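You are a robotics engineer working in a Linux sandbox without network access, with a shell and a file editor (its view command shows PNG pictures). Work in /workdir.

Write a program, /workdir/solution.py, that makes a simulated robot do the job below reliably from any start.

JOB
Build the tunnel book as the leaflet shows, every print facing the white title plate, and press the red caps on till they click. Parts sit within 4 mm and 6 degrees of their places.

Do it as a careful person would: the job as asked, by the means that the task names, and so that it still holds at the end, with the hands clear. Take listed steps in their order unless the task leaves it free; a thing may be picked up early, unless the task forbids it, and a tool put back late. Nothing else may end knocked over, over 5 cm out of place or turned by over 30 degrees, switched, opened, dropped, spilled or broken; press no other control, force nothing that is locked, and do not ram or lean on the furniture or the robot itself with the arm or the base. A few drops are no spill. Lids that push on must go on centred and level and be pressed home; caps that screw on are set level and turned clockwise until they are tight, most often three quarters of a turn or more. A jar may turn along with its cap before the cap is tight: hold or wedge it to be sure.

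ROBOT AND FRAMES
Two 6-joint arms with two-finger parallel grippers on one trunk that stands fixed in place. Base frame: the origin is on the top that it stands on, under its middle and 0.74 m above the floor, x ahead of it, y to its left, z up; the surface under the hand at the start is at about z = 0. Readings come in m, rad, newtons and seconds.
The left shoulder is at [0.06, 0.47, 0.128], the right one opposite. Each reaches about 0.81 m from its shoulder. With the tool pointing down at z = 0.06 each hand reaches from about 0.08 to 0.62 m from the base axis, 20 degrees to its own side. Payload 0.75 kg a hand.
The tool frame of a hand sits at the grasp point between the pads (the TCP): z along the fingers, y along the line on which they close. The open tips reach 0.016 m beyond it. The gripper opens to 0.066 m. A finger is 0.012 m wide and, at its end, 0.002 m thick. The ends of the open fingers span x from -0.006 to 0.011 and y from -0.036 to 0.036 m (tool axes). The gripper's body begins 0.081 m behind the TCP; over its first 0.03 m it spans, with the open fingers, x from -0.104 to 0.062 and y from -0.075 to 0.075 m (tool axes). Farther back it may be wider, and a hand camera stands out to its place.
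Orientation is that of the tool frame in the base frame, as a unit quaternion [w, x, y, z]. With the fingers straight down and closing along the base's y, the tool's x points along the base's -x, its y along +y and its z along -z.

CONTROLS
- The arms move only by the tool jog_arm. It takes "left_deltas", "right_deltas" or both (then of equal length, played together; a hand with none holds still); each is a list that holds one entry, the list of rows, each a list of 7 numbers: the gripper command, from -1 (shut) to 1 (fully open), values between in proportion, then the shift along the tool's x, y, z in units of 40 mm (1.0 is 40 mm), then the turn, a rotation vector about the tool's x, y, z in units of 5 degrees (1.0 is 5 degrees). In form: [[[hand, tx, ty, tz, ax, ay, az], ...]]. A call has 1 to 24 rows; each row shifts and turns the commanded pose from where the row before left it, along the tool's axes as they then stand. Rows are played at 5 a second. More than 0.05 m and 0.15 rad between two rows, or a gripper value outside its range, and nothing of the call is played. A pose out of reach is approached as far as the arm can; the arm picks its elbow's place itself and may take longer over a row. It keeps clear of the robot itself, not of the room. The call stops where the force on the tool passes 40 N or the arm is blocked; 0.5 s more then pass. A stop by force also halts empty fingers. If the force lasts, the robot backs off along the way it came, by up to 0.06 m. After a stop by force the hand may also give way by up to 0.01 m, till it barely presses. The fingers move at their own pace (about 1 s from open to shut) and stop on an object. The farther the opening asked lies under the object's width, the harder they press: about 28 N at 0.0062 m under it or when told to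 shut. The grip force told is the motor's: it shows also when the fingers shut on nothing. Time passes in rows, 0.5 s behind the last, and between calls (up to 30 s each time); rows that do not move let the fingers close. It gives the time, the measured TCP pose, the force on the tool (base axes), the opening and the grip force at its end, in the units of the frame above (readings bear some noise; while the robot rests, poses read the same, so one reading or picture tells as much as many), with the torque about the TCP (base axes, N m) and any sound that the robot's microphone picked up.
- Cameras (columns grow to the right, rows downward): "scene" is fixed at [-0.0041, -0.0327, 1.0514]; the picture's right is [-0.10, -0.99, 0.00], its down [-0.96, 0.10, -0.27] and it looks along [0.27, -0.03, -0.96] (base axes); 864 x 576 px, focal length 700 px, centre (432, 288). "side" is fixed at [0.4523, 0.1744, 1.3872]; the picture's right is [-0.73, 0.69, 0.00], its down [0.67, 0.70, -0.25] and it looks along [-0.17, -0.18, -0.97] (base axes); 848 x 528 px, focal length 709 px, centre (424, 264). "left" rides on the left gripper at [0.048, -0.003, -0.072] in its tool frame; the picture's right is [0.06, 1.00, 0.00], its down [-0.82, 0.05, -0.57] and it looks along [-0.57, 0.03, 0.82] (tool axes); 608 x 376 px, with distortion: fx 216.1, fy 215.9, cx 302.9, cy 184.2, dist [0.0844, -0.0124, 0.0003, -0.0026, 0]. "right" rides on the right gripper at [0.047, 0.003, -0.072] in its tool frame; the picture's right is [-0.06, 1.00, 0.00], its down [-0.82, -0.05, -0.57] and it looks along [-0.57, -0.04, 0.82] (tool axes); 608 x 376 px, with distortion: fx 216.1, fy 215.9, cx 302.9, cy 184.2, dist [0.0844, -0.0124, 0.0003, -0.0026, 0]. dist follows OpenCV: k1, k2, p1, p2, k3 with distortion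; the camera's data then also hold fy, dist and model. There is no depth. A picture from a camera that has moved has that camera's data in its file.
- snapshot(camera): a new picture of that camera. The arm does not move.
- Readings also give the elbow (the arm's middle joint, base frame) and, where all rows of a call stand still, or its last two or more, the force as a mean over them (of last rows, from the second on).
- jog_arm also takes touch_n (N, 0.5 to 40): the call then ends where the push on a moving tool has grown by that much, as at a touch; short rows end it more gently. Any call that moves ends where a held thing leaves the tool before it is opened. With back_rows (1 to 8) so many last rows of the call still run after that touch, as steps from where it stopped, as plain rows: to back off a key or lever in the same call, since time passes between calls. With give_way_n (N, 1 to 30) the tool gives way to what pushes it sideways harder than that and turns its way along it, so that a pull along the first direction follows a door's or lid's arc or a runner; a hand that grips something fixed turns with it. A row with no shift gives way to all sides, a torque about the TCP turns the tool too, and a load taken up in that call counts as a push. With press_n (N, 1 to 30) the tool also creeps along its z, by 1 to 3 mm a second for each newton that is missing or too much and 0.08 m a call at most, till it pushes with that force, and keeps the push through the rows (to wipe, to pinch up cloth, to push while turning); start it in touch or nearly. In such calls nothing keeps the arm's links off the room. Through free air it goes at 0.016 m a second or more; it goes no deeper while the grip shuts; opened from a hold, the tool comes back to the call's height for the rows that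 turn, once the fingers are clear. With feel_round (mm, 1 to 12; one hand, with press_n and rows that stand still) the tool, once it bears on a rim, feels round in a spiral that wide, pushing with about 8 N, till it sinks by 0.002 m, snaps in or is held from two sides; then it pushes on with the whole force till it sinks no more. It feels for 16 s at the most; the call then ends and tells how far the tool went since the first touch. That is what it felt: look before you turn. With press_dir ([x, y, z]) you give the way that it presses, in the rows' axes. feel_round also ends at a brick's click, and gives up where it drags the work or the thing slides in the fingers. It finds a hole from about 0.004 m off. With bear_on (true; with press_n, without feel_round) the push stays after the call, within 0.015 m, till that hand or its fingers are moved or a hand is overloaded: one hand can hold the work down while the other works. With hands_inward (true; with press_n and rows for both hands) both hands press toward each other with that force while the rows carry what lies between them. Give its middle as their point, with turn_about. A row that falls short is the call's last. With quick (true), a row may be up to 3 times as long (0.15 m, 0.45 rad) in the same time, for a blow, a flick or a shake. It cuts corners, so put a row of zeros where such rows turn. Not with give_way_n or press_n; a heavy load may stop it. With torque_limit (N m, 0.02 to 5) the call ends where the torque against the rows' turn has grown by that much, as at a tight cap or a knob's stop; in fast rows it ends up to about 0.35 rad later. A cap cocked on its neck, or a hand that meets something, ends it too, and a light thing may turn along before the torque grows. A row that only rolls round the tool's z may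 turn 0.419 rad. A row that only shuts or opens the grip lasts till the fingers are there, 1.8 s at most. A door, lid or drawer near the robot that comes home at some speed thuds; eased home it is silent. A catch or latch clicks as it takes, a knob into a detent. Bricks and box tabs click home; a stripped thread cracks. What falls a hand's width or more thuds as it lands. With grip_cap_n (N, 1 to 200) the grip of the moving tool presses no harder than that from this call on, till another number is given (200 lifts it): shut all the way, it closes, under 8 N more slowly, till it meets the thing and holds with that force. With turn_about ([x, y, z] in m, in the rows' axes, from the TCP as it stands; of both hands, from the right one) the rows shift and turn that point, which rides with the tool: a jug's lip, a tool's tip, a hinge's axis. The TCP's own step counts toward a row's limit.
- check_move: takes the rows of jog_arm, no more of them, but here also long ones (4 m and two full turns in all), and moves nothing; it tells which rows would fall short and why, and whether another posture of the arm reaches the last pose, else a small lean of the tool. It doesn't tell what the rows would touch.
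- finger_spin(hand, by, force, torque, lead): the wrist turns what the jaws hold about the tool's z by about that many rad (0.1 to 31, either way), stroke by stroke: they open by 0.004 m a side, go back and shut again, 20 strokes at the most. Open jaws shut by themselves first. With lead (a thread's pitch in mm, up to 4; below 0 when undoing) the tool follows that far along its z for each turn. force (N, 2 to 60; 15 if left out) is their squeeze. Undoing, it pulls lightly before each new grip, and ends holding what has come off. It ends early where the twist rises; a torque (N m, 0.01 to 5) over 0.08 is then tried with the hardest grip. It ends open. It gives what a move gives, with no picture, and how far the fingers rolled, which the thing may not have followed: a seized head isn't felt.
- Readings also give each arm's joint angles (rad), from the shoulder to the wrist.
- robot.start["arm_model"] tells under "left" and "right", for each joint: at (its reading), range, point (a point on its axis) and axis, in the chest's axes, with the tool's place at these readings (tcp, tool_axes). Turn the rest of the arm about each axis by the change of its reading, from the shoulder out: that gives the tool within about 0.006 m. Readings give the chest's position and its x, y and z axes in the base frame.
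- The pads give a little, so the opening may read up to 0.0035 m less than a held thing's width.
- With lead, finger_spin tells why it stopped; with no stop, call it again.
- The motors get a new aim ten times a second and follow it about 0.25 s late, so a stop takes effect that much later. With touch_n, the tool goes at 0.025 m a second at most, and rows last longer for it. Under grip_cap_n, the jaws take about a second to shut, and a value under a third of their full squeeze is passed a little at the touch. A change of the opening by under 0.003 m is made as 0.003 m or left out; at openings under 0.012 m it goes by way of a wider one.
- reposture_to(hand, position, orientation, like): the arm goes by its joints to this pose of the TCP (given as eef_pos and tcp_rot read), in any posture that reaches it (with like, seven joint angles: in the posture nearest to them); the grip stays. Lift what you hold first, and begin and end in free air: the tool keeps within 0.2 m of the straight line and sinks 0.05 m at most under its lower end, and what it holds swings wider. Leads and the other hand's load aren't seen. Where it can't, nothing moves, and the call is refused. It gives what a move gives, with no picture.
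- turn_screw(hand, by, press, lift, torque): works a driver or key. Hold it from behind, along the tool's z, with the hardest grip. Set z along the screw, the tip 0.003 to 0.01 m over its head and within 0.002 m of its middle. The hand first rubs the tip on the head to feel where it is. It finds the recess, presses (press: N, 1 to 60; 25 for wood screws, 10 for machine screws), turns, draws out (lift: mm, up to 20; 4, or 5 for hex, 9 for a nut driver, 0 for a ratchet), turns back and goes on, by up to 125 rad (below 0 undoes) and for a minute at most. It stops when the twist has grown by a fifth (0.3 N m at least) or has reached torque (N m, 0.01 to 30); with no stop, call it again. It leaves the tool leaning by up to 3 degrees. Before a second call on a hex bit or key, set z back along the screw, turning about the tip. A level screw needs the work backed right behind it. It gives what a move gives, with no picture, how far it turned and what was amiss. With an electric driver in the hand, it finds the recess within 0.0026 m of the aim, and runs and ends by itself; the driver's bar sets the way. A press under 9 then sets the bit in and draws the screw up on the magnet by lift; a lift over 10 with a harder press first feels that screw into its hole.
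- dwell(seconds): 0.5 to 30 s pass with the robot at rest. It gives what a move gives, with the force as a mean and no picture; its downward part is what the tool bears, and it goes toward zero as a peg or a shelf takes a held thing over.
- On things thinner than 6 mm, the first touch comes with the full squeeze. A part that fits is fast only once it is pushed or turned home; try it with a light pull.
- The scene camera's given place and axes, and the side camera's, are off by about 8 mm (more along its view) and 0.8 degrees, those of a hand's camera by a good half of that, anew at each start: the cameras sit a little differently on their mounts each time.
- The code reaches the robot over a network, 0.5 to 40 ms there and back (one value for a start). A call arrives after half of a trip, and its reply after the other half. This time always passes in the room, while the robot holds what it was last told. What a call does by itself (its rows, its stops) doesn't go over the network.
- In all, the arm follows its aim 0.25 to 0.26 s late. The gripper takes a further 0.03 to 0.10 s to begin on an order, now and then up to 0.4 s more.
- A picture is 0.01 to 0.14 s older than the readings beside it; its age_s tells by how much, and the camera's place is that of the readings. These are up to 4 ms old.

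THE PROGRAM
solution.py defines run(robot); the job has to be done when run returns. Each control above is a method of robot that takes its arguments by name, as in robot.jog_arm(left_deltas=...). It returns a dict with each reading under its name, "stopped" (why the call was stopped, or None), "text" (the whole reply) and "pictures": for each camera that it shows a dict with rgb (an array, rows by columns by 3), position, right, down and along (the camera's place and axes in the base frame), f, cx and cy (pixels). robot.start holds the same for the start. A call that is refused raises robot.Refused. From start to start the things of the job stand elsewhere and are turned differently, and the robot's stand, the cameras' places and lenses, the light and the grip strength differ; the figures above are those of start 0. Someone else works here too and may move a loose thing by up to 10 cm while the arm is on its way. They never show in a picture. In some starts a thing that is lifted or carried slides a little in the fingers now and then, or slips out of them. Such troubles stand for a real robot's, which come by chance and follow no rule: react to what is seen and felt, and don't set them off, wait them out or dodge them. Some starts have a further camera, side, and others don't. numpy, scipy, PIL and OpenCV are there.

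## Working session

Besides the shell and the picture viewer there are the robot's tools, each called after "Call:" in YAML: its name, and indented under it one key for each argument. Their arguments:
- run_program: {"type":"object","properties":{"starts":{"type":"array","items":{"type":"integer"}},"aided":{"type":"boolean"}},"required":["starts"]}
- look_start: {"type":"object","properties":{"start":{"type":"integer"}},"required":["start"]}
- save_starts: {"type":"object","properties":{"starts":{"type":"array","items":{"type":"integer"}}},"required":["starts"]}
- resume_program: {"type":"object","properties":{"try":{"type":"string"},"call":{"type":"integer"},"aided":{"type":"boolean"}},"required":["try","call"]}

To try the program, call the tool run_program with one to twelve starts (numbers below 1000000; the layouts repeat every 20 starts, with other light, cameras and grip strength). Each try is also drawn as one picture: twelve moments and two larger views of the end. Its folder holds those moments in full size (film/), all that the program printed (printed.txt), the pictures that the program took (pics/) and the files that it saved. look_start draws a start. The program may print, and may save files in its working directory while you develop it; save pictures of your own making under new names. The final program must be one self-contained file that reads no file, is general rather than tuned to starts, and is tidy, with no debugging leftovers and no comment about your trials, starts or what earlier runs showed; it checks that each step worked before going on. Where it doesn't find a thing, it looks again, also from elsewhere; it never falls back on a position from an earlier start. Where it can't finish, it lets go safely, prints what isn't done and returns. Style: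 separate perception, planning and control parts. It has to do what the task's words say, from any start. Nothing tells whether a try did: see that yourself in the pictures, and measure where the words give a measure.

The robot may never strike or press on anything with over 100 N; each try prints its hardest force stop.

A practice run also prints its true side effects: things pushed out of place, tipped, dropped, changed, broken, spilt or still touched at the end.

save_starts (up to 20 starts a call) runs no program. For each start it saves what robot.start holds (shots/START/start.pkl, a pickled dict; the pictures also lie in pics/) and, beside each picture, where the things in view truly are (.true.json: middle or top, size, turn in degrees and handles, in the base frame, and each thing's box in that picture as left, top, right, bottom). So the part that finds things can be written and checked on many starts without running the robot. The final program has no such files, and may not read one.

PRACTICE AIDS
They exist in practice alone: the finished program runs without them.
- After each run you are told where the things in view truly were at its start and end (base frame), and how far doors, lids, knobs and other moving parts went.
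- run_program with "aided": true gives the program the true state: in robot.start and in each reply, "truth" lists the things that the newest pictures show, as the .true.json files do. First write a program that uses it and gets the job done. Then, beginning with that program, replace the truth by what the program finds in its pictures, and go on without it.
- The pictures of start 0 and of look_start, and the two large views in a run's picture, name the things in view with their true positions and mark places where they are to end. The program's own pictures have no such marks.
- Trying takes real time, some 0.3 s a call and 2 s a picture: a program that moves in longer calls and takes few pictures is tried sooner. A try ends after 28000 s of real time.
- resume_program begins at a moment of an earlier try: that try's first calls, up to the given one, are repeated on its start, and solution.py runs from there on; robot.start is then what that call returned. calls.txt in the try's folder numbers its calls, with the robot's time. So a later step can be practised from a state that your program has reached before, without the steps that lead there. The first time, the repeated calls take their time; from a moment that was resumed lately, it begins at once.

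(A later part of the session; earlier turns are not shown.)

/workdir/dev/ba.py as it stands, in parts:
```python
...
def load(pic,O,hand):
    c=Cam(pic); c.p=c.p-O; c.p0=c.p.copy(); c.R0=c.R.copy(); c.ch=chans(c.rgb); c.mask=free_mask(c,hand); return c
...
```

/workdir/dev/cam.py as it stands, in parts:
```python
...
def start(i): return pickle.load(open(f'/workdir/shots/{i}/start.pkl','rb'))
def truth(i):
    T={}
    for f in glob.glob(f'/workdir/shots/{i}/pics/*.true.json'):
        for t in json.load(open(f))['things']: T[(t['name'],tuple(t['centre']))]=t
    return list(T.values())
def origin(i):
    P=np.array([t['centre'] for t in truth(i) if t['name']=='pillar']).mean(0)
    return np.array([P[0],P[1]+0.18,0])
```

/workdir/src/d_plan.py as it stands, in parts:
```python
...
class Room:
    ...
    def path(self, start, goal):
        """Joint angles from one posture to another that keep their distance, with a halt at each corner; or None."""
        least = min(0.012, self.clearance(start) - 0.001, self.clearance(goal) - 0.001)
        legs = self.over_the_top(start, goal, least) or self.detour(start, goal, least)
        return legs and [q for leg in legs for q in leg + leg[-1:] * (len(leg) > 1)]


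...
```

```bash
cd /workdir; cat src/e_control.py; cat dev/xc.py; cat dev/z_dev.py; cat dev/b.sh dev/build.sh dev/last.sh
```

```text
# ======================================================================================
# Control: one arm, steered by its joints through the friction of its motors
# ======================================================================================

class Arm:
    """Moves one arm to true poses in the kit frame and takes its pictures."""

    ROW_SHIFT, ROW_TURN, MAX_ROWS = 0.04, np.radians(5), 24
    FRICTION = 1e-3 * np.array([2.3, 17.0, 6.5, 2.3, 3.5, 3.2])

    def __init__(self, robot, side):
        self.robot, self.side = robot, side
        self.chain = Chain(robot.start, side)
        self.read(robot.start)
        picture = robot.start["pictures"].get(side) or robot.snapshot(camera=side)["pictures"][side]
        axes = np.array([picture["right"], picture["down"], picture["along"]]).T
        mount = self.chain.pose(self.q).inverse() @ Pose(picture["position"], nearest_rotation(axes))
        self.calibration = Calibration(self.chain, mount)
        self.aim = self.q.copy()
        self.offset = np.zeros(6)
        self.grip = 1.0

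    def read(self, reply):
        """Take in the readings; the tool's place sharpens the rounded joint angles."""
        q = np.array(reply[self.side + "_joint angles"])[Chain.USED]
        tool, jacobian = self.chain.jacobian(q)
        rows = jacobian[:3]
        miss = np.array(reply[self.side + "_eef_pos"]) - tool.p
        self.q = q + rows.T @ np.linalg.solve(rows @ rows.T + 0.03 * np.eye(3), miss)
        self.opening = reply[self.side + "_opening"]
        self.force = np.array(reply[self.side + "_ft_force"])
        self.text = reply["text"]

    @property
    def tool(self):
        return self.calibration.tool(self.q)

    def droop(self, q):
        """How far the joints come to rest from their aims, friction aside."""
        tool, points, axes = self.chain.frames(q)
        moment = np.cross(points[4] + tool((0, 0, -0.11)) - 2 * points[1], -Z) @ axes[1]
        return self.offset + np.array([0, 0.036 * moment - 0.023, 0, 0, 0, 0])

    def synchronise(self):
        """Give the motors a known aim where the arm stands."""
        here = self.chain.pose(self.q)
        x, y, z, w = Rotation.from_matrix(here.R).as_quat()
        like = np.zeros(7)
        like[Chain.USED] = self.aim = self.q.copy()
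        self.read(self.robot.reposture_to(hand=self.side, position=here.p.tolist(), orientation=[w, x, y, z],
                                          like=like.tolist()))

    def play(self, aims, **options):
        """Send the motors through these joint aims, one row each; tells why it stopped, if it did."""
        rows, last = [], self.chain.pose(self.aim)
        for aim in aims:
            step = last.step_to(self.chain.pose(aim))
            pieces = int(max(np.linalg.norm(step[:3]) / 0.048, np.linalg.norm(step[3:]) / 0.145)) + 1
            for _ in range(pieces):
                shift, twist = step[:3] @ last.R / pieces, step[3:] @ last.R / pieces
                rows.append([self.grip, *(shift / self.ROW_SHIFT).tolist(), *(twist / self.ROW_TURN).tolist()])
                last = last.nudged(step / pieces)
        for first in range(0, len(rows), self.MAX_ROWS):
            reply = self.robot.jog_arm(**{self.side + "_deltas": [rows[first:first + self.MAX_ROWS]]}, **options)
            self.read(reply)
            if reply["stopped"] or "out of reach" in reply["text"]:
                self.aim = self.q - self.droop(self.q)
                return reply["stopped"] or "out of reach"
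        self.aim = np.array(aims[-1])
        return None

    def follow(self, path, free=True):
        """Drive the joints along a path, leading each by its friction. In free air, learn from the miss."""
        aims, reached, heading = [], self.q.copy(), np.zeros(6)
        for q in path:
            moving = np.abs(q - reached) > 1e-3
            heading[moving] = np.sign(q - reached)[moving]
            reached[moving] = q[moving]
            aims.append(q - self.droop(q) + heading * self.FRICTION)
        stop = self.play(aims + aims[-1:] * (len(path) > 1))
        if free and not stop:
            self.offset += 0.5 * np.clip(self.q - path[-1], -0.015, 0.015)
        return stop

    def slide(self, goal, pace=0.025, free=True):
        return self.follow(tool_line(self.calibration, self.q, goal, pace), free)

    def settle(self, goal, points, tolerance, tries=6):
        """Bring these points of the tool to where they are at the goal, within a tolerance along each axis."""
        q = self.calibration.solve(goal, self.q)
        for _ in range(tries):
            miss = self.tool(points) - goal(points)
            0 and dbg('  settle', miss[0] * 1e3, (self.q - q) * 1e3, self.offset * 1e3)
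            if (np.abs(miss) < tolerance).all():
                return True
            self.follow([q])
        return False

    def set_opening(self, width, **options):
        self.grip = float(np.clip(2 * width / OPEN - 1, -1, 1))
        self.play([self.aim], **options)

    def look(self):
        picture = self.robot.snapshot(camera=self.side)["pictures"][self.side]
        view = View(picture, self.calibration.camera(self.q))
        for finger in fingers(self.opening):
            view.blank_out(self.tool(finger[finger[:, 2] > -0.05]), 4)
        return view

def kit_boxes():
    return [box_between(*b) for b in (HOLDER, RACK, BASE)] + [box_between((x - .002, .175, .018), (x + .002, .285, .123)) for x in RACK_X] + [box_between((x - .008, -.158, .018), (x + .008, -.142, .141)) for x in HOLDER_X]

def locate(arm, view, boxes, slots=SLOT_X, holes=HOLES, learn=True):
    cal = arm.calibration
    view.pose = pred = cal.camera(arm.q)
    doubt = cal.camera_doubt(arm.q)
    spread = np.sqrt(np.trace(doubt[:3, :3])) / 0.25 * 216
    reaches = [r for r in (10, 7, 5, 3, 2, 1.5) if r < 3 + 4 * spread]
    fit_camera(view, lambda e: fixture_outline(e, (), holes), boxes, np.linalg.inv(doubt), reaches[:-1])
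    fit = fit_camera(view, lambda e: fixture_outline(e, slots, holes), boxes, trust(0.005, 0.03), (2, 1.5, 1.5))
    dbg(arm.side, 'locate', spread, fit.agreeing, fit.tried, pred.step_to(fit.pose) * 1e3)
    if learn and fit.agreeing > 0.5 * fit.tried: cal.add(arm.q, fit)

def calibrate(arm):
    sg = 1 if arm.side == 'left' else -1
    cal = arm.calibration
    q = cal.solve(Pose((0.32, 0.06 * sg, 0.25), leaning(-100 * sg, 35)), np.array([0.9, 0.2, 1.2, 0.3, 1.0, 2.4]))
    arm.follow(joint_line(arm.q, q))
    view = arm.look()
    cal.restart(search_kit(view))
    for k, (p, az, lean) in enumerate([(None, 0, 0), ((0.0, 0.03, 0.2), 90, 35), ((0.06, 0.06, 0.18), 70, 40), ((-0.05, 0.0, 0.18), 100, 45), ((-0.03, 0.1, 0.19), 120, 15), ((-0.03, 0.08, 0.17), 170, 5),
                                    ((0.0, 0.1, 0.17), 230, 10), ((0.03, 0.2, 0.2), 100, 35), ((-0.04, 0.15, 0.2), 60, 50)]):
        if p is not None:
            q = cal.solve(Pose(np.multiply(p, (1, sg, 1)), leaning(-az * sg, lean)), arm.q)
            if q is None: dbg('no ik'); continue
            arm.follow(joint_line(arm.q, q))
            view = arm.look()
        locate(arm, view, kit_boxes())

def goto(arm, p, az, lean):
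    q = arm.calibration.solve(Pose(p, leaning(az, lean)), arm.q)
    stop = arm.follow(joint_line(arm.q, q))
    dbg('goto', arm.side, stop, q * 57.3, (arm.q - q) * 1e3)

def prepare(robot):
    L, R = Arm(robot, 'left'), Arm(robot, 'right')
    for a, sg in ((L, 1), (R, -1)):
        a.synchronise()
        a.slide(Pose((0.27, 0.33 * sg, 0.25), a.tool.R))
    calibrate(L); goto(L, (-0.03, 0.3, 0.22), -90, 20)
    calibrate(R); goto(R, (-0.03, -0.3, 0.22), 90, 20)
    checkpoint('cal', (L, R))
    return L, R


# ---------------------------------------------------------------- development wrapper
import pickle, time, sys, traceback, io, os
class Recorder:
    def __init__(s, robot):
        s._r = robot; s.start = robot.start; s.Refused = robot.Refused; s.log = []; s.base = 0; s.time = 0.0
    def __getattr__(s, name):
        def call(**kw):
            try: out = getattr(s._r, name)(**kw)
            except s.Refused as e:
                s.log.append(dict(name=name, kw=kw, refused=str(e))); raise
            keep = dict(out); keep['pictures'] = {c: {k: v for k, v in p.items() if k != 'rgb'} for c, p in out.get('pictures', {}).items()}
            s.log.append(dict(name=name, kw=kw, out=keep)); s.time = out.get('time', s.time)
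            for c, p in out.get('pictures', {}).items():
                os.makedirs('im', exist_ok=True); cv2.imwrite('im/%04d.png' % ncall(), np.asarray(p['rgb'])[..., ::-1])
            return out
        return call
    def save(s):
        pickle.dump(dict(start=s.start, log=s.log, base=s.base), open('log.pkl', 'wb'))
_LOG = []; _REC = [None]; _VIEWS = {}
def ncall(): return _REC[0].base + len(_REC[0].log)
def dbg(*a):
    _LOG.append(f'[{ncall()} {_REC[0].time:.0f}s] ' + ' '.join(np.array2string(x, precision=1, suppress_small=True, max_line_width=250) if isinstance(x, np.ndarray) else f'{x:.2f}' if isinstance(x, float) else str(x) for x in a))
def keep(view, **more):
    _VIEWS[ncall()] = dict(p=view.pose.p, R=view.pose.R, focal=view.focal, centre=view.centre, lens=view.lens, **{k: (v.p, v.R) if isinstance(v, Pose) else v for k, v in more.items()})
class _P(pickle.Pickler):
    def persistent_id(s, o):
        if isinstance(o, Recorder): return 'robot'
        if isinstance(o, type) and globals().get(o.__name__) is o and o.__module__ == __name__: return 'class ' + o.__name__
class _U(pickle.Unpickler):
    def persistent_load(s, k): return _REC[0] if k == 'robot' else globals()[k[6:]]
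def checkpoint(name, obj):
    dbg('CHECKPOINT', name, ncall())
    with open(f'ck_{name}.pkl', 'wb') as f: _P(f).dump((ncall(), obj))
def restore():
    with open(RESUME, 'rb') as f: _REC[0].base, obj = _U(f).load()
    return obj
_inner = run
def run(robot):
    r = Recorder(robot); _REC[0] = r
    try: _inner(r)
    except BaseException:
        dbg(traceback.format_exc()); print("EXC")
    finally:
        r.save(); open('dbg.txt', 'w').write('\n'.join(_LOG) + '\n'); pickle.dump(_VIEWS, open('views.pkl', 'wb'))
#!/bin/bash
# usage: b.sh exp.py [checkpoint]
cd /workdir; RESUME=$2 dev/build.sh src/a_head.py src/b_vision.py src/c_parts.py src/d_plan.py src/e_control.py dev/xc.py dev/xw.py $1
#!/bin/bash
# usage: [RESUME=runs/x/ck_y.pkl] build.sh files...
cd /workdir; cat "$@" dev/z_dev.py > solution.py
if [ -n "$RESUME" ]; then echo "RESUME = '/workdir/$RESUME'" >> solution.py; else echo "RESUME = None" >> solution.py; fi
python3 -c "import ast;ast.parse(open('solution.py').read())"
cd /workdir; d=$(ls -d runs/* | tail -1); echo $d; cat $d/dbg.txt
```

```bash
cd /workdir; cat dev/lib.py dev/cam.py dev/t_plan.py dev/x4.py dev/x5.py dev/mont.py; ls runs; cat runs/015_start1/dbg.txt 2>/dev/null | head -40; ls runs/015*
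```

```text
import pickle, json, sys, os, glob, time
sys.path.insert(0,'/workdir/dev')
from mont import mont
for _f in ('a_head','b_vision','c_parts','d_plan'):
    exec(compile(open(f'/workdir/src/{_f}.py').read(), _f, 'exec'))
np.set_printoptions(precision=2, suppress=True, linewidth=200)
def load_pic(path):
    d=json.load(open(path.replace('.png','.json'))); d['rgb']=cv2.imread(path)[...,::-1].copy(); return d
def pic_pose(d):
    return Pose(d['position'], nearest_rotation(np.array([d['right'],d['down'],d['along']]).T))
class Canvas:
    def __init__(s, view, scale=2, crop=None, gamma=1.0):
        s.v=view; s.k=scale; h,w=view.rgb.shape[:2]; s.c=crop or (0,0,w,h)
        x0,y0,x1,y1=s.c
        im=view.rgb[y0:y1,x0:x1,::-1]
        if gamma!=1: im=(255*(im/255.)**gamma).astype(np.uint8)
        s.im=cv2.resize(im,None,fx=scale,fy=scale,interpolation=cv2.INTER_CUBIC)
    def px(s,p): return (np.asarray(p)-s.c[:2]+0.5)*s.k-0.5
    def dots(s,P,col=(0,255,0),r=1,pix=False):
        for u in s.px(P if pix else s.v.project(P)): 
            if np.abs(u).max()<1e4: cv2.circle(s.im,tuple(int(round(x)) for x in u),r,col,-1)
    def seg(s,a,b,col=(0,255,0)):
        P=s.px(s.v.project(np.linspace(a,b,8)))
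        cv2.polylines(s.im,[np.clip(P,-5000,5000).round().astype(np.int32)],False,col,1,cv2.LINE_AA)
    def corners(s,C,col=(0,255,0)):
        for i in range(8):
            for b in (1,2,4):
                if not i&b: s.seg(C[i],C[i|b],col)
    def box(s,pose,low,high,col=(0,255,0)):
        s.corners(pose(np.array([(x,y,z) for x in (low[0],high[0]) for y in (low[1],high[1]) for z in (low[2],high[2])])),col)
    def save(s,n='a'): cv2.imwrite(f'/workdir/v/{n}.png',s.im)
_V={}
def kept(run,n):
    run=sorted(glob.glob(f"/workdir/runs/{run}*"))[0]
    if run not in _V: _V[run]=pickle.load(open(run+'/views.pkl','rb'))
    d=_V[run][n]
    v=View(dict(rgb=cv2.imread(run+'/im/%04d.png'%n)[...,::-1].copy(),f=d['focal'][0],fy=d['focal'][1],cx=d['centre'][0],cy=d['centre'][1],dist=d['lens']),Pose(d['p'],d['R']))
    v.more={k:(Pose(*x) if isinstance(x,tuple) and len(x)==2 and np.shape(x[1])==(3,3) else x) for k,x in d.items()}
    return v
def ring(c,r,n=40,R=np.eye(3)):
    a=np.arange(n)*2*np.pi/n; return np.asarray(c)+np.c_[np.cos(a),np.sin(a),0*a]*r@R.T
import numpy as np, cv2, pickle, json, glob
from scipy.spatial.transform import Rotation as Rot
class Cam:
    def __init__(s,p):
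        s.p=np.array(p['position'],float)
        R=np.array([p['right'],p['down'],p['along']],float).T
        u,_,vt=np.linalg.svd(R); s.R=u@vt
        s.fx=p['f']; s.fy=p.get('fy',p['f']); s.cx=p['cx']; s.cy=p['cy']
        s.d=np.array(p.get('dist',np.zeros(5)),float); s.rgb=p.get('rgb')
    def project(s,P):
        q=(np.asarray(P,float)-s.p)@s.R
        x=q[...,0]/q[...,2]; y=q[...,1]/q[...,2]
        k1,k2,p1,p2,k3=s.d; r2=x*x+y*y; g=1+r2*(k1+r2*(k2+r2*k3))
        return np.stack([s.fx*(x*g+2*p1*x*y+p2*(r2+2*x*x))+s.cx, s.fy*(y*g+p1*(r2+2*y*y)+2*p2*x*y)+s.cy],-1)
    def ray(s,uv):
        uv=np.asarray(uv,float); K=np.array([[s.fx,0,s.cx],[0,s.fy,s.cy],[0,0,1]])
        n=cv2.undistortPointsIter(uv.reshape(-1,1,2),K,s.d,None,None,(3,50,1e-9)).reshape(uv.shape)
        return np.concatenate([n,np.ones(n.shape[:-1]+(1,))],-1)@s.R.T
    def onz(s,uv,z):
        r=s.ray(uv); return s.p+r*((z-s.p[2])/r[...,2])[...,None]
    def rect(s,x0,x1,y0,y1,z,res):
        X,Y=np.meshgrid(np.arange(x1,x0,-res),np.arange(y1,y0,-res),indexing='ij')
        uv=s.project(np.stack([X,Y,np.full_like(X,z)],-1)).astype(np.float32)
        return cv2.remap(s.rgb,uv[...,0],uv[...,1],cv2.INTER_CUBIC)
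def start(i): return pickle.load(open(f'/workdir/shots/{i}/start.pkl','rb'))
def truth(i):
    T={}
    for f in glob.glob(f'/workdir/shots/{i}/pics/*.true.json'):
        for t in json.load(open(f))['things']: T[(t['name'],tuple(t['centre']))]=t
    return list(T.values())
def origin(i):
    P=np.array([t['centre'] for t in truth(i) if t['name']=='pillar']).mean(0)
    return np.array([P[0],P[1]+0.18,0])
exec(open('/workdir/dev/lib.py').read())
from cam import origin, truth, start
class FakeArm:
    def __init__(s,st,side,o):
        s.side=side; s.load=None; s.chain=Chain(st,side); s.q=s.chain.zero.copy()
        s.calibration=Calibration(s.chain,s.chain.pose(s.q).inverse()@pic_pose(st['pictures'][side])); s.calibration.restart(Pose(o))
def true_parts(i,o):
    out=[]
    for t in truth(i):
        c=np.array(t['centre'])-o
        if 'rail' in t['name']:
            flat=Pose(c,turn(Z*np.radians(t['yaw']+90))); rests=rail_rests(flat)
            p=min(rests,key=lambda r:abs(np.degrees(np.arccos(min(1,r.R[2,2])))-t['tilt'])+100*abs(r.p[2]+0.0045-c[2]))
            out.append(Part('rail',p))
        if 'cap' in t['name']:
            out.append(Part('cap',cap_resting(c,Z if t['tilt']<30 else -Z if t['tilt']>150 else heading(t['yaw']))))
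    return out
def show(t):
    if not t: return 'None'
    T=t.source@t.grasp; P=t.place@t.grasp
    f=lambda T:'%d/%d'%(np.degrees(np.arctan2(T.R[1,1],T.R[0,1]))+90,np.degrees(np.arccos(-T.R[2,2])))
    return '%s %.2f %s>%s'%(t.arm.side[0],t.ease,f(T),f(P))
if __name__=='__main__':
  for i in map(int,sys.argv[1:]):
    st=start(i); o=origin(i)+(-0.01,-0.03,0); arms=[FakeArm(st,s,o) for s in('left','right')]
    W=World(arms); loose=true_parts(i,o); W.parts+=loose
    seats={'rail':[Pose((0,y,RAIL_Z)) for y in(0.068,-0.068)],'cap':[Pose((*h,CAP_Z)) for h in HOLES[::3]]}
    print('start',i,o)
    for p in loose:
        t0=time.time(); M=Mover(W,p); s=[]
        for seat in seats[p.kind]:
            d=M.direct(p.pose,seat,[FINISHED_BOOK])
            if d and d.ease>0.5: s.append('D '+show(d))
            else:
                r=M.relay(seat); s.append('R '+show(r)+(' at %s up %.1f'%((r.place.p[:2]*1e3).round(),r.place.R[2,2]) if r else ''))
        print('  ',p.kind,(p.pose.p*1e3).round(),'%.2f'%p.pose.R[2,2],' | '.join(s),'%.1fs'%(time.time()-t0))

def run(robot):
    L, R = restore()
    W = World(L, R)
    rail = Part('rail', Pose((0.01, -0.273, FLOOR_Z), turn(Z * np.radians(-15))))
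    cap = Part('cap', Pose((-0.169, -0.252, 0)))
    W.loose = [rail, cap]
    def shot(a): v = a.look(); keep(v, tool=a.tool); return v
    W.go(R, Pose((0.0, -0.28, 0.17), leaning(90, 35))); shot(R)
    W.go(R, Pose((-0.2, -0.15, 0.17), leaning(120, 35))); shot(R)
    W.go(R, Pose((0.1, -0.08, 0.17), leaning(90, 35))); shot(R)
    for s in (-1, 1):
        W.go(R, Pose(rail.pose((s * 0.072, -0.01, 0.03)), leaning(90, 30))); shot(R)
    W.go(R, Pose(cap.pose((0, -0.01, 0.04)), leaning(120, 30))); shot(R)
    W.go(R, Pose(cap.pose((0, 0, 0.05)), leaning(120, 0))); shot(R)
    R.set_opening(0.036)
    g = Pose(cap.pose((0, 0, 0.022)), leaning(120, 0))
    R.slide(g.shifted(Z * 0.02)); R.settle(g.shifted(Z * 0.02), [(0, 0, 0)], 0.0008); shot(R)
    R.slide(g, 0.008); shot(R)
    R.set_opening(0); dbg(R.opening); shot(R)
    R.slide(g.shifted(Z * 0.05)); shot(R)
    W.go(R, Pose((-0.2, -0.06, 0.15), leaning(90, 60))); shot(R)
    for p, az, lean in (((-0.2, 0.02, 0.11), -90, 70), ((-0.2, 0.0, 0.12), -100, 70)):
        try: W.go(L, Pose(p, leaning(az, lean))); v = L.look(); keep(v, tool=R.tool)
        except AssertionError as e: dbg(e)
    W.go(L, Pose((-0.1, 0.3, 0.22), leaning(-90, 20)))
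    W.go(R, g.shifted(Z * 0.03)); R.slide(g, 0.008); R.set_opening(0.066); R.slide(g.shifted(Z * 0.05))
    g = rail.pose @ Pose((0.0, 0, TIP + 0.002), leaning(0, 0))
    W.go(R, g.shifted(Z * 0.04)); shot(R)
    R.set_opening(0.05)
    R.slide(g.shifted(Z * 0.015)); R.settle(g.shifted(Z * 0.015), [(0, 0, 0)], 0.0008)
    R.slide(g, 0.008); shot(R)
    R.set_opening(0); dbg(R.opening); shot(R)
    R.slide(g.shifted(Z * 0.05)); shot(R)
    W.held[R] = rail, g.inverse() @ rail.pose
    W.go(R, Pose((-0.19, -0.08, 0.17), leaning(90, 50))); shot(R)
    for p, az, lean in (((-0.19, 0.08, 0.11), -90, 70), ((-0.19, 0.03, 0.11), -100, 70)):
        try: W.go(L, Pose(p, leaning(az, lean))); v = L.look(); keep(v, tool=R.tool)
        except AssertionError as e: dbg(e)

def true_things(robot, *replies):
    T = {}
    for r in replies:
        for t in r['truth']: T[t['name'], tuple(np.round(t['centre'], 3))] = t
    return list(T.values())

def run(robot):
    L, R = Arm(robot, 'left'), Arm(robot, 'right')
    for a, sg in ((L, 1), (R, -1)):
        a.synchronise()
        a.slide(Pose((0.30, 0.50 * sg, 0.25), leaning(180, 0)))
    reply = robot.snapshot(camera='scene')
    T = true_things(robot, reply)
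    pic = reply['pictures']['scene']
    v = View(pic, Pose(pic['position'], nearest_rotation(np.array([pic['right'], pic['down'], pic['along']]).T)))
    v.pose = search_kit(v).inverse() @ v.pose
    fit = fit_camera(v, fixture_outline, kit_boxes(), trust(0.015, 0.02), (6, 4, 3, 2, 1.5))
    dbg('scene', fit.agreeing, fit.tried); keep(v)
    calibrate(L); goto(L, (-0.03, 0.4, 0.22), -90, 20)
    calibrate(R); goto(R, (-0.03, -0.3, 0.22), 90, 20)
    checkpoint('cal', (L, R))
    o = np.array([t['centre'] for t in T if t['name'] == 'pillar']).mean(0) * (1, 1, 0) + (-0.01, 0.15, 0)
    W = World(L, R)
    def shot(a, **kw): v = a.look(); keep(v, tool=a.tool, **kw); return v
    W.go(L, Pose((0.0, 0.28, 0.2), leaning(-90, 35))); shot(L)
    W.go(L, Pose((-0.12, 0.23, 0.19), leaning(180, 0))); shot(L)
    W.go(L, Pose((0.14, 0.23, 0.2), leaning(0, 0))); shot(L)
    for p in ((-0.03, -0.42, 0.25), (-0.03, -0.15, 0.25)):
        W.go(R, Pose(p, leaning(90, 35))); shot(R)
    for t in T:
        c = np.array(t['centre']) - o
        if 'rail' in t['name']:
            for az in (t['yaw'] + 0, t['yaw'] + 180):
                if np.sin(np.radians(az)) < 0: continue
                try: W.go(R, Pose(c * (1, 1, 0) + Z * 0.11 - 0.02 * np.array([np.cos(np.radians(az)), np.sin(np.radians(az)), 0]), leaning(az, 25))); shot(R, thing=t, origin=o)
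                except AssertionError as e: dbg(e)
        if 'cap' in t['name']:
            for lean in (35, 0):
                for az in (90, 120, 30, 150, 0, 180, -90):
                    try: W.go(R, Pose(c + Z * 0.05, leaning(az, lean))); shot(R, thing=t, origin=o); break
                    except AssertionError as e: dbg(e)
import sys, cv2, numpy as np
def mont(ims, cols, out, scale=1.0, labels=None):
    h=max(i.shape[0] for i in ims); w=max(i.shape[1] for i in ims)
    T=[]
    for k,i in enumerate(ims):
        t=np.zeros((h,w,3),np.uint8); t[:i.shape[0],:i.shape[1]]=i
        if scale!=1: t=cv2.resize(t,None,fx=scale,fy=scale,interpolation=cv2.INTER_CUBIC if scale>1 else cv2.INTER_AREA)
        if labels: cv2.putText(t,str(labels[k]),(5,18),0,0.55,(0,255,255),1,cv2.LINE_AA)
        T.append(t)
    while len(T)%cols: T.append(np.zeros_like(T[0]))
    cv2.imwrite(out,np.vstack([np.hstack(T[r:r+cols]) for r in range(0,len(T),cols)]))
if __name__=='__main__':
    cols=int(sys.argv[1]); sc=float(sys.argv[2]); fs=sys.argv[3:]
    mont([cv2.imread(f) for f in fs],cols,'/workdir/v/a.png',sc,[f.split('/')[-1] for f in fs])
002_start4
003_start0
004_start0
004_start15
004_start4
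005_start4
006_start4
007_start4
008_start4
009_start4
010_start1
011_start1
012_start1
013_start1
014_start1
015_start0
015_start12
015_start14
015_start15
015_start17
015_start18
015_start2
015_start3
015_start7
015_start9
runs/015_start0:
calls.txt
ck_cal.pkl
dbg.txt
film
film.png
im
log.pkl
pics
printed.txt
solution.py
views.pkl

runs/015_start12:
calls.txt
ck_cal.pkl
dbg.txt
film
film.png
im
log.pkl
pics
printed.txt
solution.py
views.pkl

runs/015_start14:
calls.txt
ck_cal.pkl
dbg.txt
film
film.png
im
log.pkl
pics
printed.txt
solution.py
views.pkl

runs/015_start15:
calls.txt
ck_cal.pkl
dbg.txt
film
film.png
im
log.pkl
pics
printed.txt
solution.py
views.pkl

runs/015_start17:
calls.txt
ck_cal.pkl
dbg.txt
film
film.png
im
log.pkl
pics
printed.txt
solution.py
views.pkl

runs/015_start18:
calls.txt
ck_cal.pkl
dbg.txt
film
film.png
im
log.pkl
pics
printed.txt
solution.py
views.pkl

runs/015_start2:
calls.txt
ck_cal.pkl
dbg.txt
film
film.png
im
log.pkl
pics
printed.txt
solution.py
views.pkl

runs/015_start3:
calls.txt
ck_cal.pkl
dbg.txt
film
film.png
im
log.pkl
pics
printed.txt
solution.py
views.pkl

runs/015_start7:
calls.txt
ck_cal.pkl
dbg.txt
film
film.png
im
log.pkl
pics
printed.txt
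solution.py
views.pkl

runs/015_start9:
calls.txt
ck_cal.pkl
dbg.txt
film
film.png
im
log.pkl
pics
printed.txt
solution.py
views.pkl
```

View /workdir/start0/pics/000_scene.png

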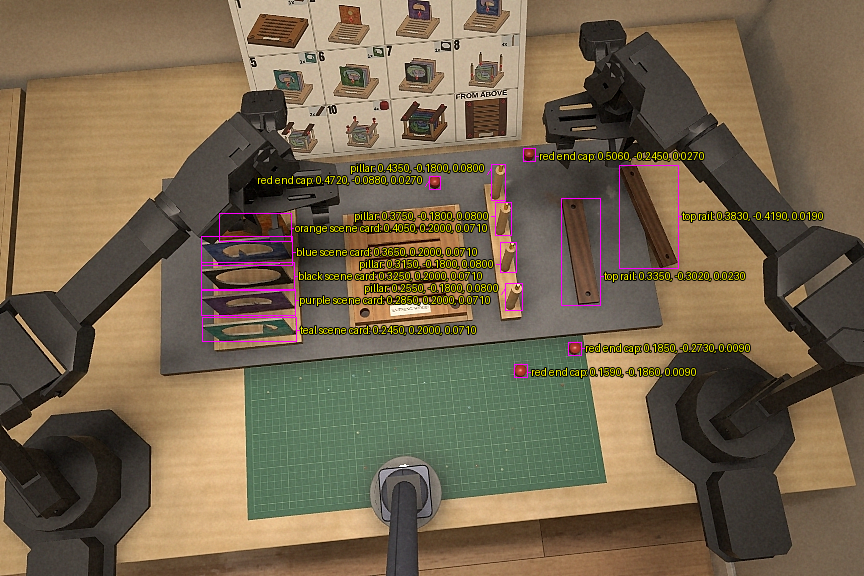

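```bash
cd /workdir; cat dev/x2.py dev/x3.py dev/xw.py; cat runs/013_start1/dbg.txt | cut -c1-200 | head -50; cat runs/015_start14/dbg.txt | cut -c1-160 | head -40
```

```text
def run(robot):
    L, R = Arm(robot, 'left'), Arm(robot, 'right')
    R.synchronise(); R.follow(straight(R, Pose((0.27, -0.33, 0.25), R.tool.R)))
    L.synchronise()
    q = L.calibration.solve(Pose((0.32, 0.06, 0.25), leaning(-90, 35)), np.array([0.9, 0.2, 1.2, 0.3, 1.0, 2.4]))
    L.follow(joint_path(L.q, q), 2)
    def show(tag, q1):
        t, J = L.chain.jacobian(L.q)
        o = robot.log[-1]['out']
        tau = J.T @ np.r_[o['left_ft_force'], o['left_torque']]
        dbg(tag, ' '.join('%5.1f' % v for v in (L.q - q1) * 1e3), '|', ' '.join('%5.1f' % v for v in (L.q - L.aim) * 1e3), '|', '%5.2f' % tau[2], o['time'])
    d = np.array([-1, 0, 1, 1, -1, 0]) * 1e-3
    L.follow([L.q + 10 * d])
    for k in range(16):
        q1 = L.q.copy(); a = L.aim + d; L.play([a + np.eye(6)[5] * 0.04, a]); show('kick', q1)
    for k in range(14):
        q1 = L.q.copy(); a = L.aim + d
        here = L.chain.pose(a)
        x, y, z, w = Rotation.from_matrix(here.R).as_quat()
        like = np.zeros(7); like[Chain.USED] = L.aim = a
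        L.read(robot.reposture_to(hand='left', position=here.p.tolist(), orientation=[w, x, y, z], like=like.tolist()))
        show('rep ', q1)
    q1 = L.q.copy(); L.play([L.aim]); show('still', q1)
    for k in range(16):
        q1 = L.q.copy(); a = L.aim + d; L.play([a - 30 * d + np.array([0, 0.03, 0, 0, 0, .03]), a]); show('big', q1)

def in_hand(R, held, wide=False):
    v = R.look(); T = R.tool
    held = Pose(held.p * (1, 0, 1), held.R)
    axis = unit(held.R[:, 2] * (1, 0, 1)); side = np.cross(axis, leaning(90, 15).T[:, 0])
    held.R = np.c_[np.cross(side, axis), side, axis]
    fit = see_in_hand(v, T, pillar_outline, held, (spread(0.005, 0.0007), spread(0.006, 0.0015), spread(0.1, 0.02)))
    keep(v, tool=T, part=fit.pose)
    return T.inverse() @ fit.pose, fit.pose, fit, v

def run(robot):
    L, R = restore()
    held = R.tool.inverse() @ Pose((-0.073, -0.067, 0.042), turn(X * -0.03))
    s = -1
    R.slide(R.tool.shifted(Z * 0.015), 0.005, False)
    base = Pose()
    for ex, ey in ((0, 0), (0, 1.5), (0, -1.5), (1.5, 0), (-1.5, 0), (1.5, 1.5), (-1.5, -1.5), (0, 2.5), (0, -2.5), (0, 0)):
        R.slide(Pose(np.r_[HOLES[3], 0.06] + (0, -0.012, 0)) @ held.inverse(), 0.01)
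        held, P, fit, v = in_hand(R, held)
        v.blank_out(P(np.concatenate([arc(Z * z, 0.007, 12, 1, 0).points for z in (0, 0.12)])), 2)
        bf = fit_thing([v], lambda e: base_outline(e, SLOT_X[3:], [HOLES[3]]), Pose(), [], trust((0.0015, 0.0015, 0.0005), (0.002, 0.002, 0.008)), (4, 3, 2, 1.5))
        hole = bf.pose(np.r_[HOLES[3], BASE_Z]) - Z * BASE_Z
        e = np.array([ex, ey, 0]) * 1e-3
        at = lambda x, z, tilt: Pose(hole + e + (s * x * 1e-3, 0, z * 1e-3), turn(Y * s * np.radians(tilt))) @ held.inverse()
        R.slide(at(-2.5, 48, 8), 0.01)
        R.settle(at(-2.5, 46, 8), held([(0, 0, 0)]), (0.0008, 0.0008, 0.0012))
        dbg('TRIAL', ex, ey, 'held', held.p * 1e3, np.degrees(turn_vector(held.R @ leaning(90, 15))), fit.agreeing, fit.tried, 'hole', hole * 1e3, bf.agreeing, bf.tried)
        for k, group in enumerate(([(-2.5, 43, 8), (-2.5, 41, 8), (-2, 40, 8)], [(-1, 39.5, 8), (0, 39, 8), (1, 38.5, 8), (2, 38, 8), (2.5, 37, 8)], [(1.5, 36, 6), (0.5, 35, 4), (0, 34, 2), (0, 33, 0)])):
            path = [R.calibration.solve(at(*w), R.q) for w in group]
            R.follow(path, False)
            h2, P, fit, v = in_hand(R, held)
            dbg('   foot', (P.p - hole) * 1e3, 'blind', ((R.tool @ held).p - hole) * 1e3, 'tilt', np.degrees(turn_vector(P.R)), fit.agreeing, R.force)
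            if k == 1 and P.p[2] > 0.0412: break
        held = h2
        R.slide(Pose((P.p[0], P.p[1], 0.05), P.R) @ held.inverse(), 0.004, False)
    checkpoint('pillars', (L, R))

SHAPES = {"card": ((-CARD_HALF[0], -CARD_HALF[1], 0), (*CARD_HALF, CARD_HEIGHT)),
          "pillar": ((-PILLAR_RADIUS, -PILLAR_RADIUS, 0), (PILLAR_RADIUS, PILLAR_RADIUS, PIN_TOP)),
          "rail": ((-RAIL_HALF[0], -RAIL_HALF[1], 0), (*RAIL_HALF, RAIL_HEIGHT)),
          "cap": ((-CAP_RADIUS, -CAP_RADIUS, 0), (CAP_RADIUS, CAP_RADIUS, CAP_HEIGHT))}

class Part:
    def __init__(s, kind, pose): s.kind, s.pose = kind, pose
    @property
    def box(s): return moved(s.pose, box_between(*SHAPES[s.kind]))

class World:
    def __init__(s, L, R):
        s.arms = L, R
        s.cards = [Part('card', Pose((x, RACK_Y, FLOOR_Z))) for x in RACK_X]
        s.pillars = [Part('pillar', Pose((x, HOLDER_Y, FLOOR_Z))) for x in HOLDER_X]
        s.loose = []
        s.held = {}
    def obstacles(s, arm, without=()):
        other = s.arms[arm is s.arms[0]]
        boxes = [box_between(*b) for b in (TABLE, BOARD, FENCE, BASE, HOLDER, RACK, LEAFLET)] + [moved(arm.calibration.kit().inverse(), box_between(*POLE))]
        carried = [p for p, _ in s.held.values()]
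        return boxes + arm_boxes(other.calibration, other.q) + [p.box for p in s.cards + s.pillars + s.loose if p not in without and p not in carried]
    def go(s, arm, goal):
        q = arm.calibration.solve(goal)
        assert q is not None, 'no ik'
        pts = hand_points(arm.opening)
        if arm in s.held:
            part, held = s.held[arm]; pts = np.r_[pts, held(lattice(*SHAPES[part.kind], 0.01))]
        room = Room(arm.calibration, pts, s.obstacles(arm))
        path = room.path(arm.q, q)
        dbg('go', arm.side, goal.p * 1e3, path and len(path), room.clearance(arm.q) * 1e3, room.clearance(q) * 1e3)
        assert path, 'no path'
        stop = arm.follow(path)
        assert not stop, stop
[138 144s] TRIAL 0 0 held [-23.5  -0.9  83.7] [ 0.4 -1.6  0.1] 29 44 hole [-71.7 -67.2   0.1] 51 51
[140 145s]    foot [ 2.9  0.4 42.2] blind [ 3.1  1.  41.8] tilt [-0.3 -8.1  0.1] 33 [0.1 0.3 5.8]
[142 147s]    foot [ 1.5 -0.1 41.7] blind [ 1.3  0.7 41.4] tilt [-0.5 -8.6  0.1] 33 [ 7.1 12.5  2.1]
[149 154s] TRIAL 0 1.50 held [-23.7  -0.8  83.5] [ 0.4 -1.9  0.1] 31 44 hole [-71.5 -67.    0.1] 52 52
[151 155s]    foot [ 3.5  0.4 42. ] blind [ 3.3  1.9 41.7] tilt [-0.8 -8.1 -0.1] 32 [-3.7 -9.1  2.6]
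[153 157s]    foot [ 5.1  4.5 42.8] blind [ 1.5  3.  41.9] tilt [  0.8 -10.4  -0.1] 35 [ 7.6 12.9  1.7]
[158 162s] TRIAL 0 -1.50 held [-23.5   1.5  86.7] [-0.8 -1.4 -0.2] 24 47 hole [-71.6 -67.    0.1] 52 52
[160 164s]    foot [ 0.1 -4.4 43.7] blind [ 2.2 -1.1 41.2] tilt [-2.1 -7.  -0.2] 40 [1.6 0.4 4.8]
[162 165s]    foot [-2.6 -5.1 42.9] blind [-0.4 -1.4 40.5] tilt [-2.2 -7.5 -0.3] 40 [ 7.7 13.3  2.5]
[167 170s] TRIAL 1.50 0 held [-25.8  -0.   83.1] [-0.  -3.6 -0. ] 34 44 hole [-72.1 -67.1   0.1] 57 57
[169 172s]    foot [ 2.7  0.  41.8] blind [ 3.4  0.9 41.6] tilt [-0.4 -7.8  0.1] 37 [ 1.2 -1.4  5. ]
[171 174s]    foot [ 1.6 -0.2 42. ] blind [ 2.1  1.6 41.6] tilt [-0.5 -8.2 -0.2] 35 [ 7.7 12.   2.4]
[175 178s] TRIAL -1.50 0 held [-26.9  -0.3  82.7] [ 0.  -4.5  0. ] 36 42 hole [-71.7 -66.8   0.2] 58 58
[177 180s]    foot [-0.4 -0.7 40.7] blind [-0.2  0.1 40.2] tilt [-0.8 -7.9 -0.2] 37 [2.2 0.9 4.6]
[179 181s]    foot [-0.2 -0.7 39.5] blind [-0.5 -0.3 39.2] tilt [ 0.1 -8.5 -0.3] 38 [ 8.6 12.4  1.6]
[181 183s]    foot [-1.4 -1.3 34.8] blind [-1.3 -0.4 34.2] tilt [-0.4 -0.3 -0.2] 37 [ -5.9 -10.7  -2.6]
[188 190s] TRIAL 1.50 1.50 held [-25.7   0.4  82.9] [-0.4 -3.5 -0.1] 38 43 hole [-72.2 -66.9   0.2] 56 56
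[190 191s]    foot [ 4.3  1.1 42.6] blind [ 4.7  2.4 42.4] tilt [-0.7 -7.9 -0.1] 31 [1.8 2.3 8.6]
[192 193s]    foot [ 1.6 -0.  41.9] blind [ 2.   2.8 41.5] tilt [-1.5 -8.5 -0.1] 34 [ 8.1 11.7  3. ]
[197 198s] TRIAL -1.50 -1.50 held [-27.3   0.5  81.2] [-0.5 -5.3 -0.2] 34 41 hole [-72.1 -67.    0.2] 58 58
[199 199s]    foot [ 0.3 -1.  41.1] blind [ 0.4 -0.7 41.9] tilt [ 0.2 -7.8 -0.3] 34 [0.3 0.4 5.1]
[201 201s]    foot [-0.2 -0.5 38.6] blind [-0.2 -1.9 38.9] tilt [ 1.1 -8.3  0.1] 35 [ 8.1 13.8 -0.8]
[203 203s]    foot [-1.7 -1.  34. ] blind [-0.8 -1.4 34.6] tilt [0.8 0.5 0.1] 38 [ -6.6 -11.   -1.7]
[209 209s] TRIAL 0 2.50 held [-25.9   0.4  82.6] [-0.4 -3.8 -0.1] 35 43 hole [-72.5 -66.9   0.1] 56 56
[211 210s]    foot [ 4.6  4.4 43.5] blind [ 3.4  4.9 43. ] tilt [-0.1 -8.7 -0. ] 34 [1.  0.8 9.6]
[213 212s]    foot [ 0.5  0.3 42.5] blind [ 1.5  2.8 42.5] tilt [-1.5 -7.8 -0. ] 35 [ 6.1 11.2  3.3]
[221 219s] TRIAL 0 -2.50 held [-27.6  -0.5  81.6] [ 0.2 -5.3  0. ] 34 41 hole [-72.4 -67.    0.2] 58 58
[223 221s]    foot [ 2.8 -1.2 41.7] blind [ 3.  -1.2 42.3] tilt [ 0.3 -8.4  0.1] 37 [-0.9 -5.3  4.5]
[225 222s]    foot [ 1.5 -1.  41.4] blind [ 1.6 -0.8 41.8] tilt [ 0.6 -8.7  0.1] 37 [ 7.1 11.7  3. ]
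[230 228s] TRIAL 0 0 held [-27.2  -0.5  81.6] [ 0.2 -5.   0.1] 34 42 hole [-72.6 -66.9   0.2] 58 58
[232 229s]    foot [ 2.4  0.  41.7] blind [ 2.7  2.2 42.1] tilt [-1.2 -8.  -0.1] 36 [1.1 2.5 8.5]
[234 231s]    foot [-0.1 -0.6 40. ] blind [-0.2  1.3 40.1] tilt [-1.  -8.6  0.1] 40 [ 6.2 12.2  1.9]
[236 233s]    foot [-0.1 -1.3 33.9] blind [ 0.4 -0.1 34. ] tilt [-0.6  0.1  0.1] 37 [ -6.1 -10.1  -2. ]
[237 234s] CHECKPOINT pillars 237
[5 9s] scene 0 0
[7 14s] left locate 52.75 254 260 [-15.6 -12.6 -10.6  31.  -43.8 -36.1]
[9 16s] left locate 2.38 256 263 [ 0.5 -2.4  0.4 -1.1 -0.4  0.4]
[11 18s] left locate 2.18 198 206 [ 0.5  0.1  0.6 -3.1 -0.7 -1.4]
[13 20s] left locate 1.54 201 211 [-0.  -0.9 -0.9  4.7 -2.2 -0. ]
[15 22s] left locate 1.22 156 163 [-0.3  0.4 -0.5  2.6 -0.8  1.8]
[17 25s] left locate 1.22 201 204 [-0.2 -0.5 -0.5  3.4 -2.4  0. ]
[19 27s] left locate 1.09 194 207 [-0.3 -0.5  0.3  4.   3.4  1.5]
[22 34s] left locate 1.12 132 156 [ 0.8  0.8  0.9 -4.9 -2.4 -2.7]
[24 37s] left locate 0.87 251 286 [ 0.6  0.6 -0.6  1.6 -0.1 -0.7]
[25 41s] goto left None [ -6.8 -31.1 122.6  22.7  90.6  84.8] [ 6.7 -2.6  0.8 -2.7 -5.   6.4]
[27 45s] right locate 52.82 234 255 [ 9.1 -5.2 -6.2 15.9 19.8  8. ]
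[29 47s] right locate 2.75 254 260 [ 2.   1.7  0.4 -0.1  2.8 -2.2]
[31 48s] right locate 2.52 190 208 [-1.7 -0.5 -0.2  1.4  1.5 -0.6]
[33 50s] right locate 1.47 193 211 [-0.2  1.4  0.  -0.6  0.5 -0.5]
[35 52s] right locate 1.30 162 175 [ 0.3 -0.   0.2 -2.3  0.7 -2.8]
[37 55s] right locate 1.22 177 179 [-0.3  0.  -0.2 -1.8 -3.4  0.2]
[39 58s] right locate 1.06 187 199 [ 0.2 -0.4  0.3  0.4  0.9  0.5]
[42 64s] right locate 1.00 114 144 [ 0.1 -0.4  0.3  2.4  1.1 -1.9]
[47 82s] right locate 0.88 251 286 [-0.4 -0.1 -0.1 -0.8 -1.6  0.1]
[50 97s] goto right None [ 32.9 -24.8 118.   16.3  75.7 120.1] [ 1.  -5.8  2.5  6.4 -1.3 -6.2]
[50 97s] CHECKPOINT cal 50
[50 97s] go left [  0. 280. 200.] 8 50.00 50.00
[52 99s] go left [-120.  230.  190.] 15 50.00 50.00
[54 103s] go left [140. 230. 200.] None 50.00 -5.00
[54 103s] Traceback (most recent call last):
  File "solution.py", line 960, in run
    try: _inner(r)
         ~~~~~~^^^
  File "solution.py", line 904, in run
    W.go(L, Pose((0.14, 0.23, 0.2), leaning(0, 0))); shot(L)
    ~~~~^^^^^^^^^^^^^^^^^^^^^^^^^^^^^^^^^^^^^^^^^^^
  File "solution.py", line 874, in go
    assert path, 'no path'
           ^^^^
AssertionError: no path
```

```bash
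cd /workdir; python3 - <<'E'
import pickle
d=pickle.load(open('runs/014_start1/log.pkl','rb'))
for k in (3,10,20):
    e=d['log'][k]; print(e['name'], e['out']['text'][:900]); print([k for k in e['out']])
E
cat runs/014_start1/printed.txt | head; python3 - <<'E'
import sys; sys.path.insert(0,'/workdir/dev')
from cam import *
for i in range(20):
    s=start(i); o=origin(i)+(-0.01,-0.03,0)
    print(i,(o*1e3).round()[:2], np.round(s['left_eef_pos'],2), np.round(s['right_eef_pos'],2), [(t['name'][:5],)+tuple(int(round(x*1e3)) for x in (np.array(t['centre'])-o)[:2]) for t in truth(i) if 'rail' in t['name'] or 'cap' in t['name']])
E
```

```text
snapshot taken
['stopped', 'text', 'taken', 'truth', 'pictures']
jog_arm time: 81.1
left_eef_pos: [0.3054, 0.3213, 0.2163]
left_tcp_rot: [-0.106, -0.692, 0.706, -0.107]
left_ft_force: [-9.1, 2.8, -5.5]
left_mean force: [-9.84, 2.29, -6.97]
left_torque: [-0.11, -0.25, 0.12]
left_opening: 0.0659
left_grip_force: 0.1
left_joint angles: [0.347, -0.319, 0.0, 1.972, 0.29, 1.393, 1.861]
left_elbow: [0.0251, 0.483, 0.432]
right_eef_pos: [0.167, -0.2399, 0.0383]
right_tcp_rot: [-0.208, 0.493, 0.833, 0.14]
right_ft_force: [0.0, 0.7, 6.3]
right_mean force: [-0.09, 1.07, 6.01]
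right_torque: [-0.08, 0.21, 0.17]
right_opening: 0.0659
right_grip_force: 0.0
right_joint angles: [0.764, -0.187, 0.0, 2.585, 0.768, 0.728, 1.25]
right_elbow: [0.062, -0.4681, 0.434]
right joints allow a turn about the tool's z of: [1.745, -4.189]
chest position: [0.0, -0.0, 0.1281]
chest axes: [[1.0, 0.0, 0.0], [0.0, 1.0, 0.0], [0.0, 0.0, 1.0]]
['stopped', 'text', 'time', 'left_eef_pos', 'left_tcp_rot', 'left_ft_force', 'left_mean force', 'left_torque', 'left_opening', 'left_grip_force', 'left_joint angles', 'left_elbow', 'right_eef_pos', 'right_tcp_rot', 'right_ft_force', 'right_mean force', 'right_torque', 'right_opening', 'right_grip_force', 'right_joint angles', 'right_elbow', "right joints allow a turn about the tool's z of", 'chest position', 'chest axes', 'truth', 'pictures']
snapshot taken
['stopped', 'text', 'taken', 'truth', 'pictures']
0 [335. -30.] [0.34 0.11 0.24] [ 0.39 -0.28  0.24] [('top r', 0, -272), ('top r', 48, -389), ('red e', -150, -243), ('red e', -176, -156), ('red e', 171, -215), ('red e', 137, -58)]
1 [335.  20.] [0.34 0.12 0.27] [ 0.32 -0.15  0.24] [('top r', 10, -273), ('top r', 83, -355), ('red e', -169, -252), ('red e', -20, -212), ('red e', 144, -202), ('red e', 144, -58)]
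2 [335. -80.] [0.29 0.   0.23] [ 0.34 -0.25  0.24] [('top r', 0, -272), ('top r', 96, -360), ('red e', -175, -207), ('red e', -129, -244), ('red e', 143, -133), ('red e', 177, -197)]
3 [335.  20.] [0.36 0.22 0.24] [ 0.34 -0.11  0.23] [('top r', 0, -272), ('top r', 22, -376), ('red e', -172, -208), ('red e', -103, -231), ('red e', 166, -187), ('red e', 139, 78)]
4 [285.  20.] [0.33 0.14 0.23] [ 0.32 -0.15  0.23] [('top r', 0, -272), ('top r', 91, -379), ('red e', -117, -240), ('red e', -176, -226), ('red e', 120, 43), ('red e', 168, 1)]
5 [335.  20.] [0.33 0.12 0.23] [ 0.32 -0.14  0.24] [('top r', 0, -272), ('top r', 32, -359), ('red e', -165, -232), ('red e', -195, -175), ('red e', 151, -5), ('red e', 138, -165)]
6 [335.  20.] [0.34 0.11 0.26] [ 0.32 -0.16  0.24] [('top r', 0, -272), ('top r', 29, -368), ('red e', -164, -160), ('red e', -112, -258), ('red e', 130, -3), ('red e', 176, -201)]
7 [335.  20.] [0.33 0.13 0.27] [ 0.32 -0.16  0.24] [('top r', 0, -272), ('top r', 0, -338), ('red e', -176, -240), ('red e', -179, -218), ('red e', 146, -164), ('red e', 153, -89)]
8 [335.  20.] [0.33 0.12 0.24] [ 0.28 -0.09  0.28] [('top r', 0, -272), ('top r', 0, -338), ('red e', -15, -229), ('red e', -158, -228), ('red e', 180, -153), ('red e', 161, -54)]
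9 [335.  20.] [0.33 0.14 0.27] [ 0.32 -0.15  0.24] [('top r', 131, -267), ('top r', 92, -361), ('red e', -174, -191), ('red e', -80, -256), ('red e', 162, -191), ('red e', 167, -106)]
10 [285. -30.] [0.35 0.06 0.23] [ 0.32 -0.16  0.23] [('top r', 71, -271), ('top r', 0, -338), ('red e', -108, -259), ('red e', -168, -205), ('red e', 146, -34), ('red e', 157, 16)]
11 [335.  20.] [0.34 0.1  0.23] [ 0.33 -0.12  0.23] [('top r', 0, -272), ('top r', 68, -369), ('red e', -150, -176), ('red e', -158, -218), ('red e', 40, -212), ('red e', 159, -141)]
12 [335.  20.] [0.34 0.09 0.23] [ 0.31 -0.18  0.27] [('top r', 0, -272), ('top r', 68, -384), ('red e', 22, -232), ('red e', -179, -224), ('red e', 135, -143), ('red e', 170, -212)]
13 [335.  20.] [0.32 0.14 0.24] [ 0.27 -0.11  0.28] [('top r', 0, -272), ('top r', 38, -378), ('red e', -160, -228), ('red e', -164, -174), ('red e', 157, -106), ('red e', 100, -212)]
14 [285.  20.] [0.34 0.1  0.23] [ 0.33 -0.13  0.24] [('top r', 102, -246), ('top r', 3, -390), ('red e', -62, -242), ('red e', -182, -171), ('red e', 183, -128), ('red e', 130, -107)]
15 [335. -80.] [0.29 0.02 0.23] [ 0.27 -0.23  0.33] [('top r', 0, -272), ('top r', 0, -338), ('red e', -90, -224), ('red e', -161, -180), ('red e', 174, -139), ('red e', 142, -217)]
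16 [285.  20.] [0.31 0.18 0.24] [ 0.33 -0.13  0.24] [('top r', 0, -272), ('top r', 0, -338), ('red e', -100, -230), ('red e', -140, -237), ('red e', 40, -212), ('red e', 128, -8)]
17 [335.  20.] [0.32 0.16 0.24] [ 0.33 -0.13  0.26] [('top r', 133, -321), ('top r', -5, -388), ('red e', -184, -244), ('red e', -148, -202), ('red e', 174, -207), ('red e', 169, -171)]
18 [335.  20.] [0.31 0.17 0.24] [ 0.33 -0.12  0.24] [('top r', 0, -272), ('top r', 65, -367), ('red e', -145, -175), ('red e', -185, -226), ('red e', 150, -184), ('red e', 161, -114)]
19 [335. -30.] [0.34 0.1  0.23] [ 0.35 -0.22  0.24] [('top r', 23, -275), ('top r', 82, -378), ('red e', -161, -253), ('red e', -162, -169), ('red e', 183, -51), ('red e', 157, 16)]
```

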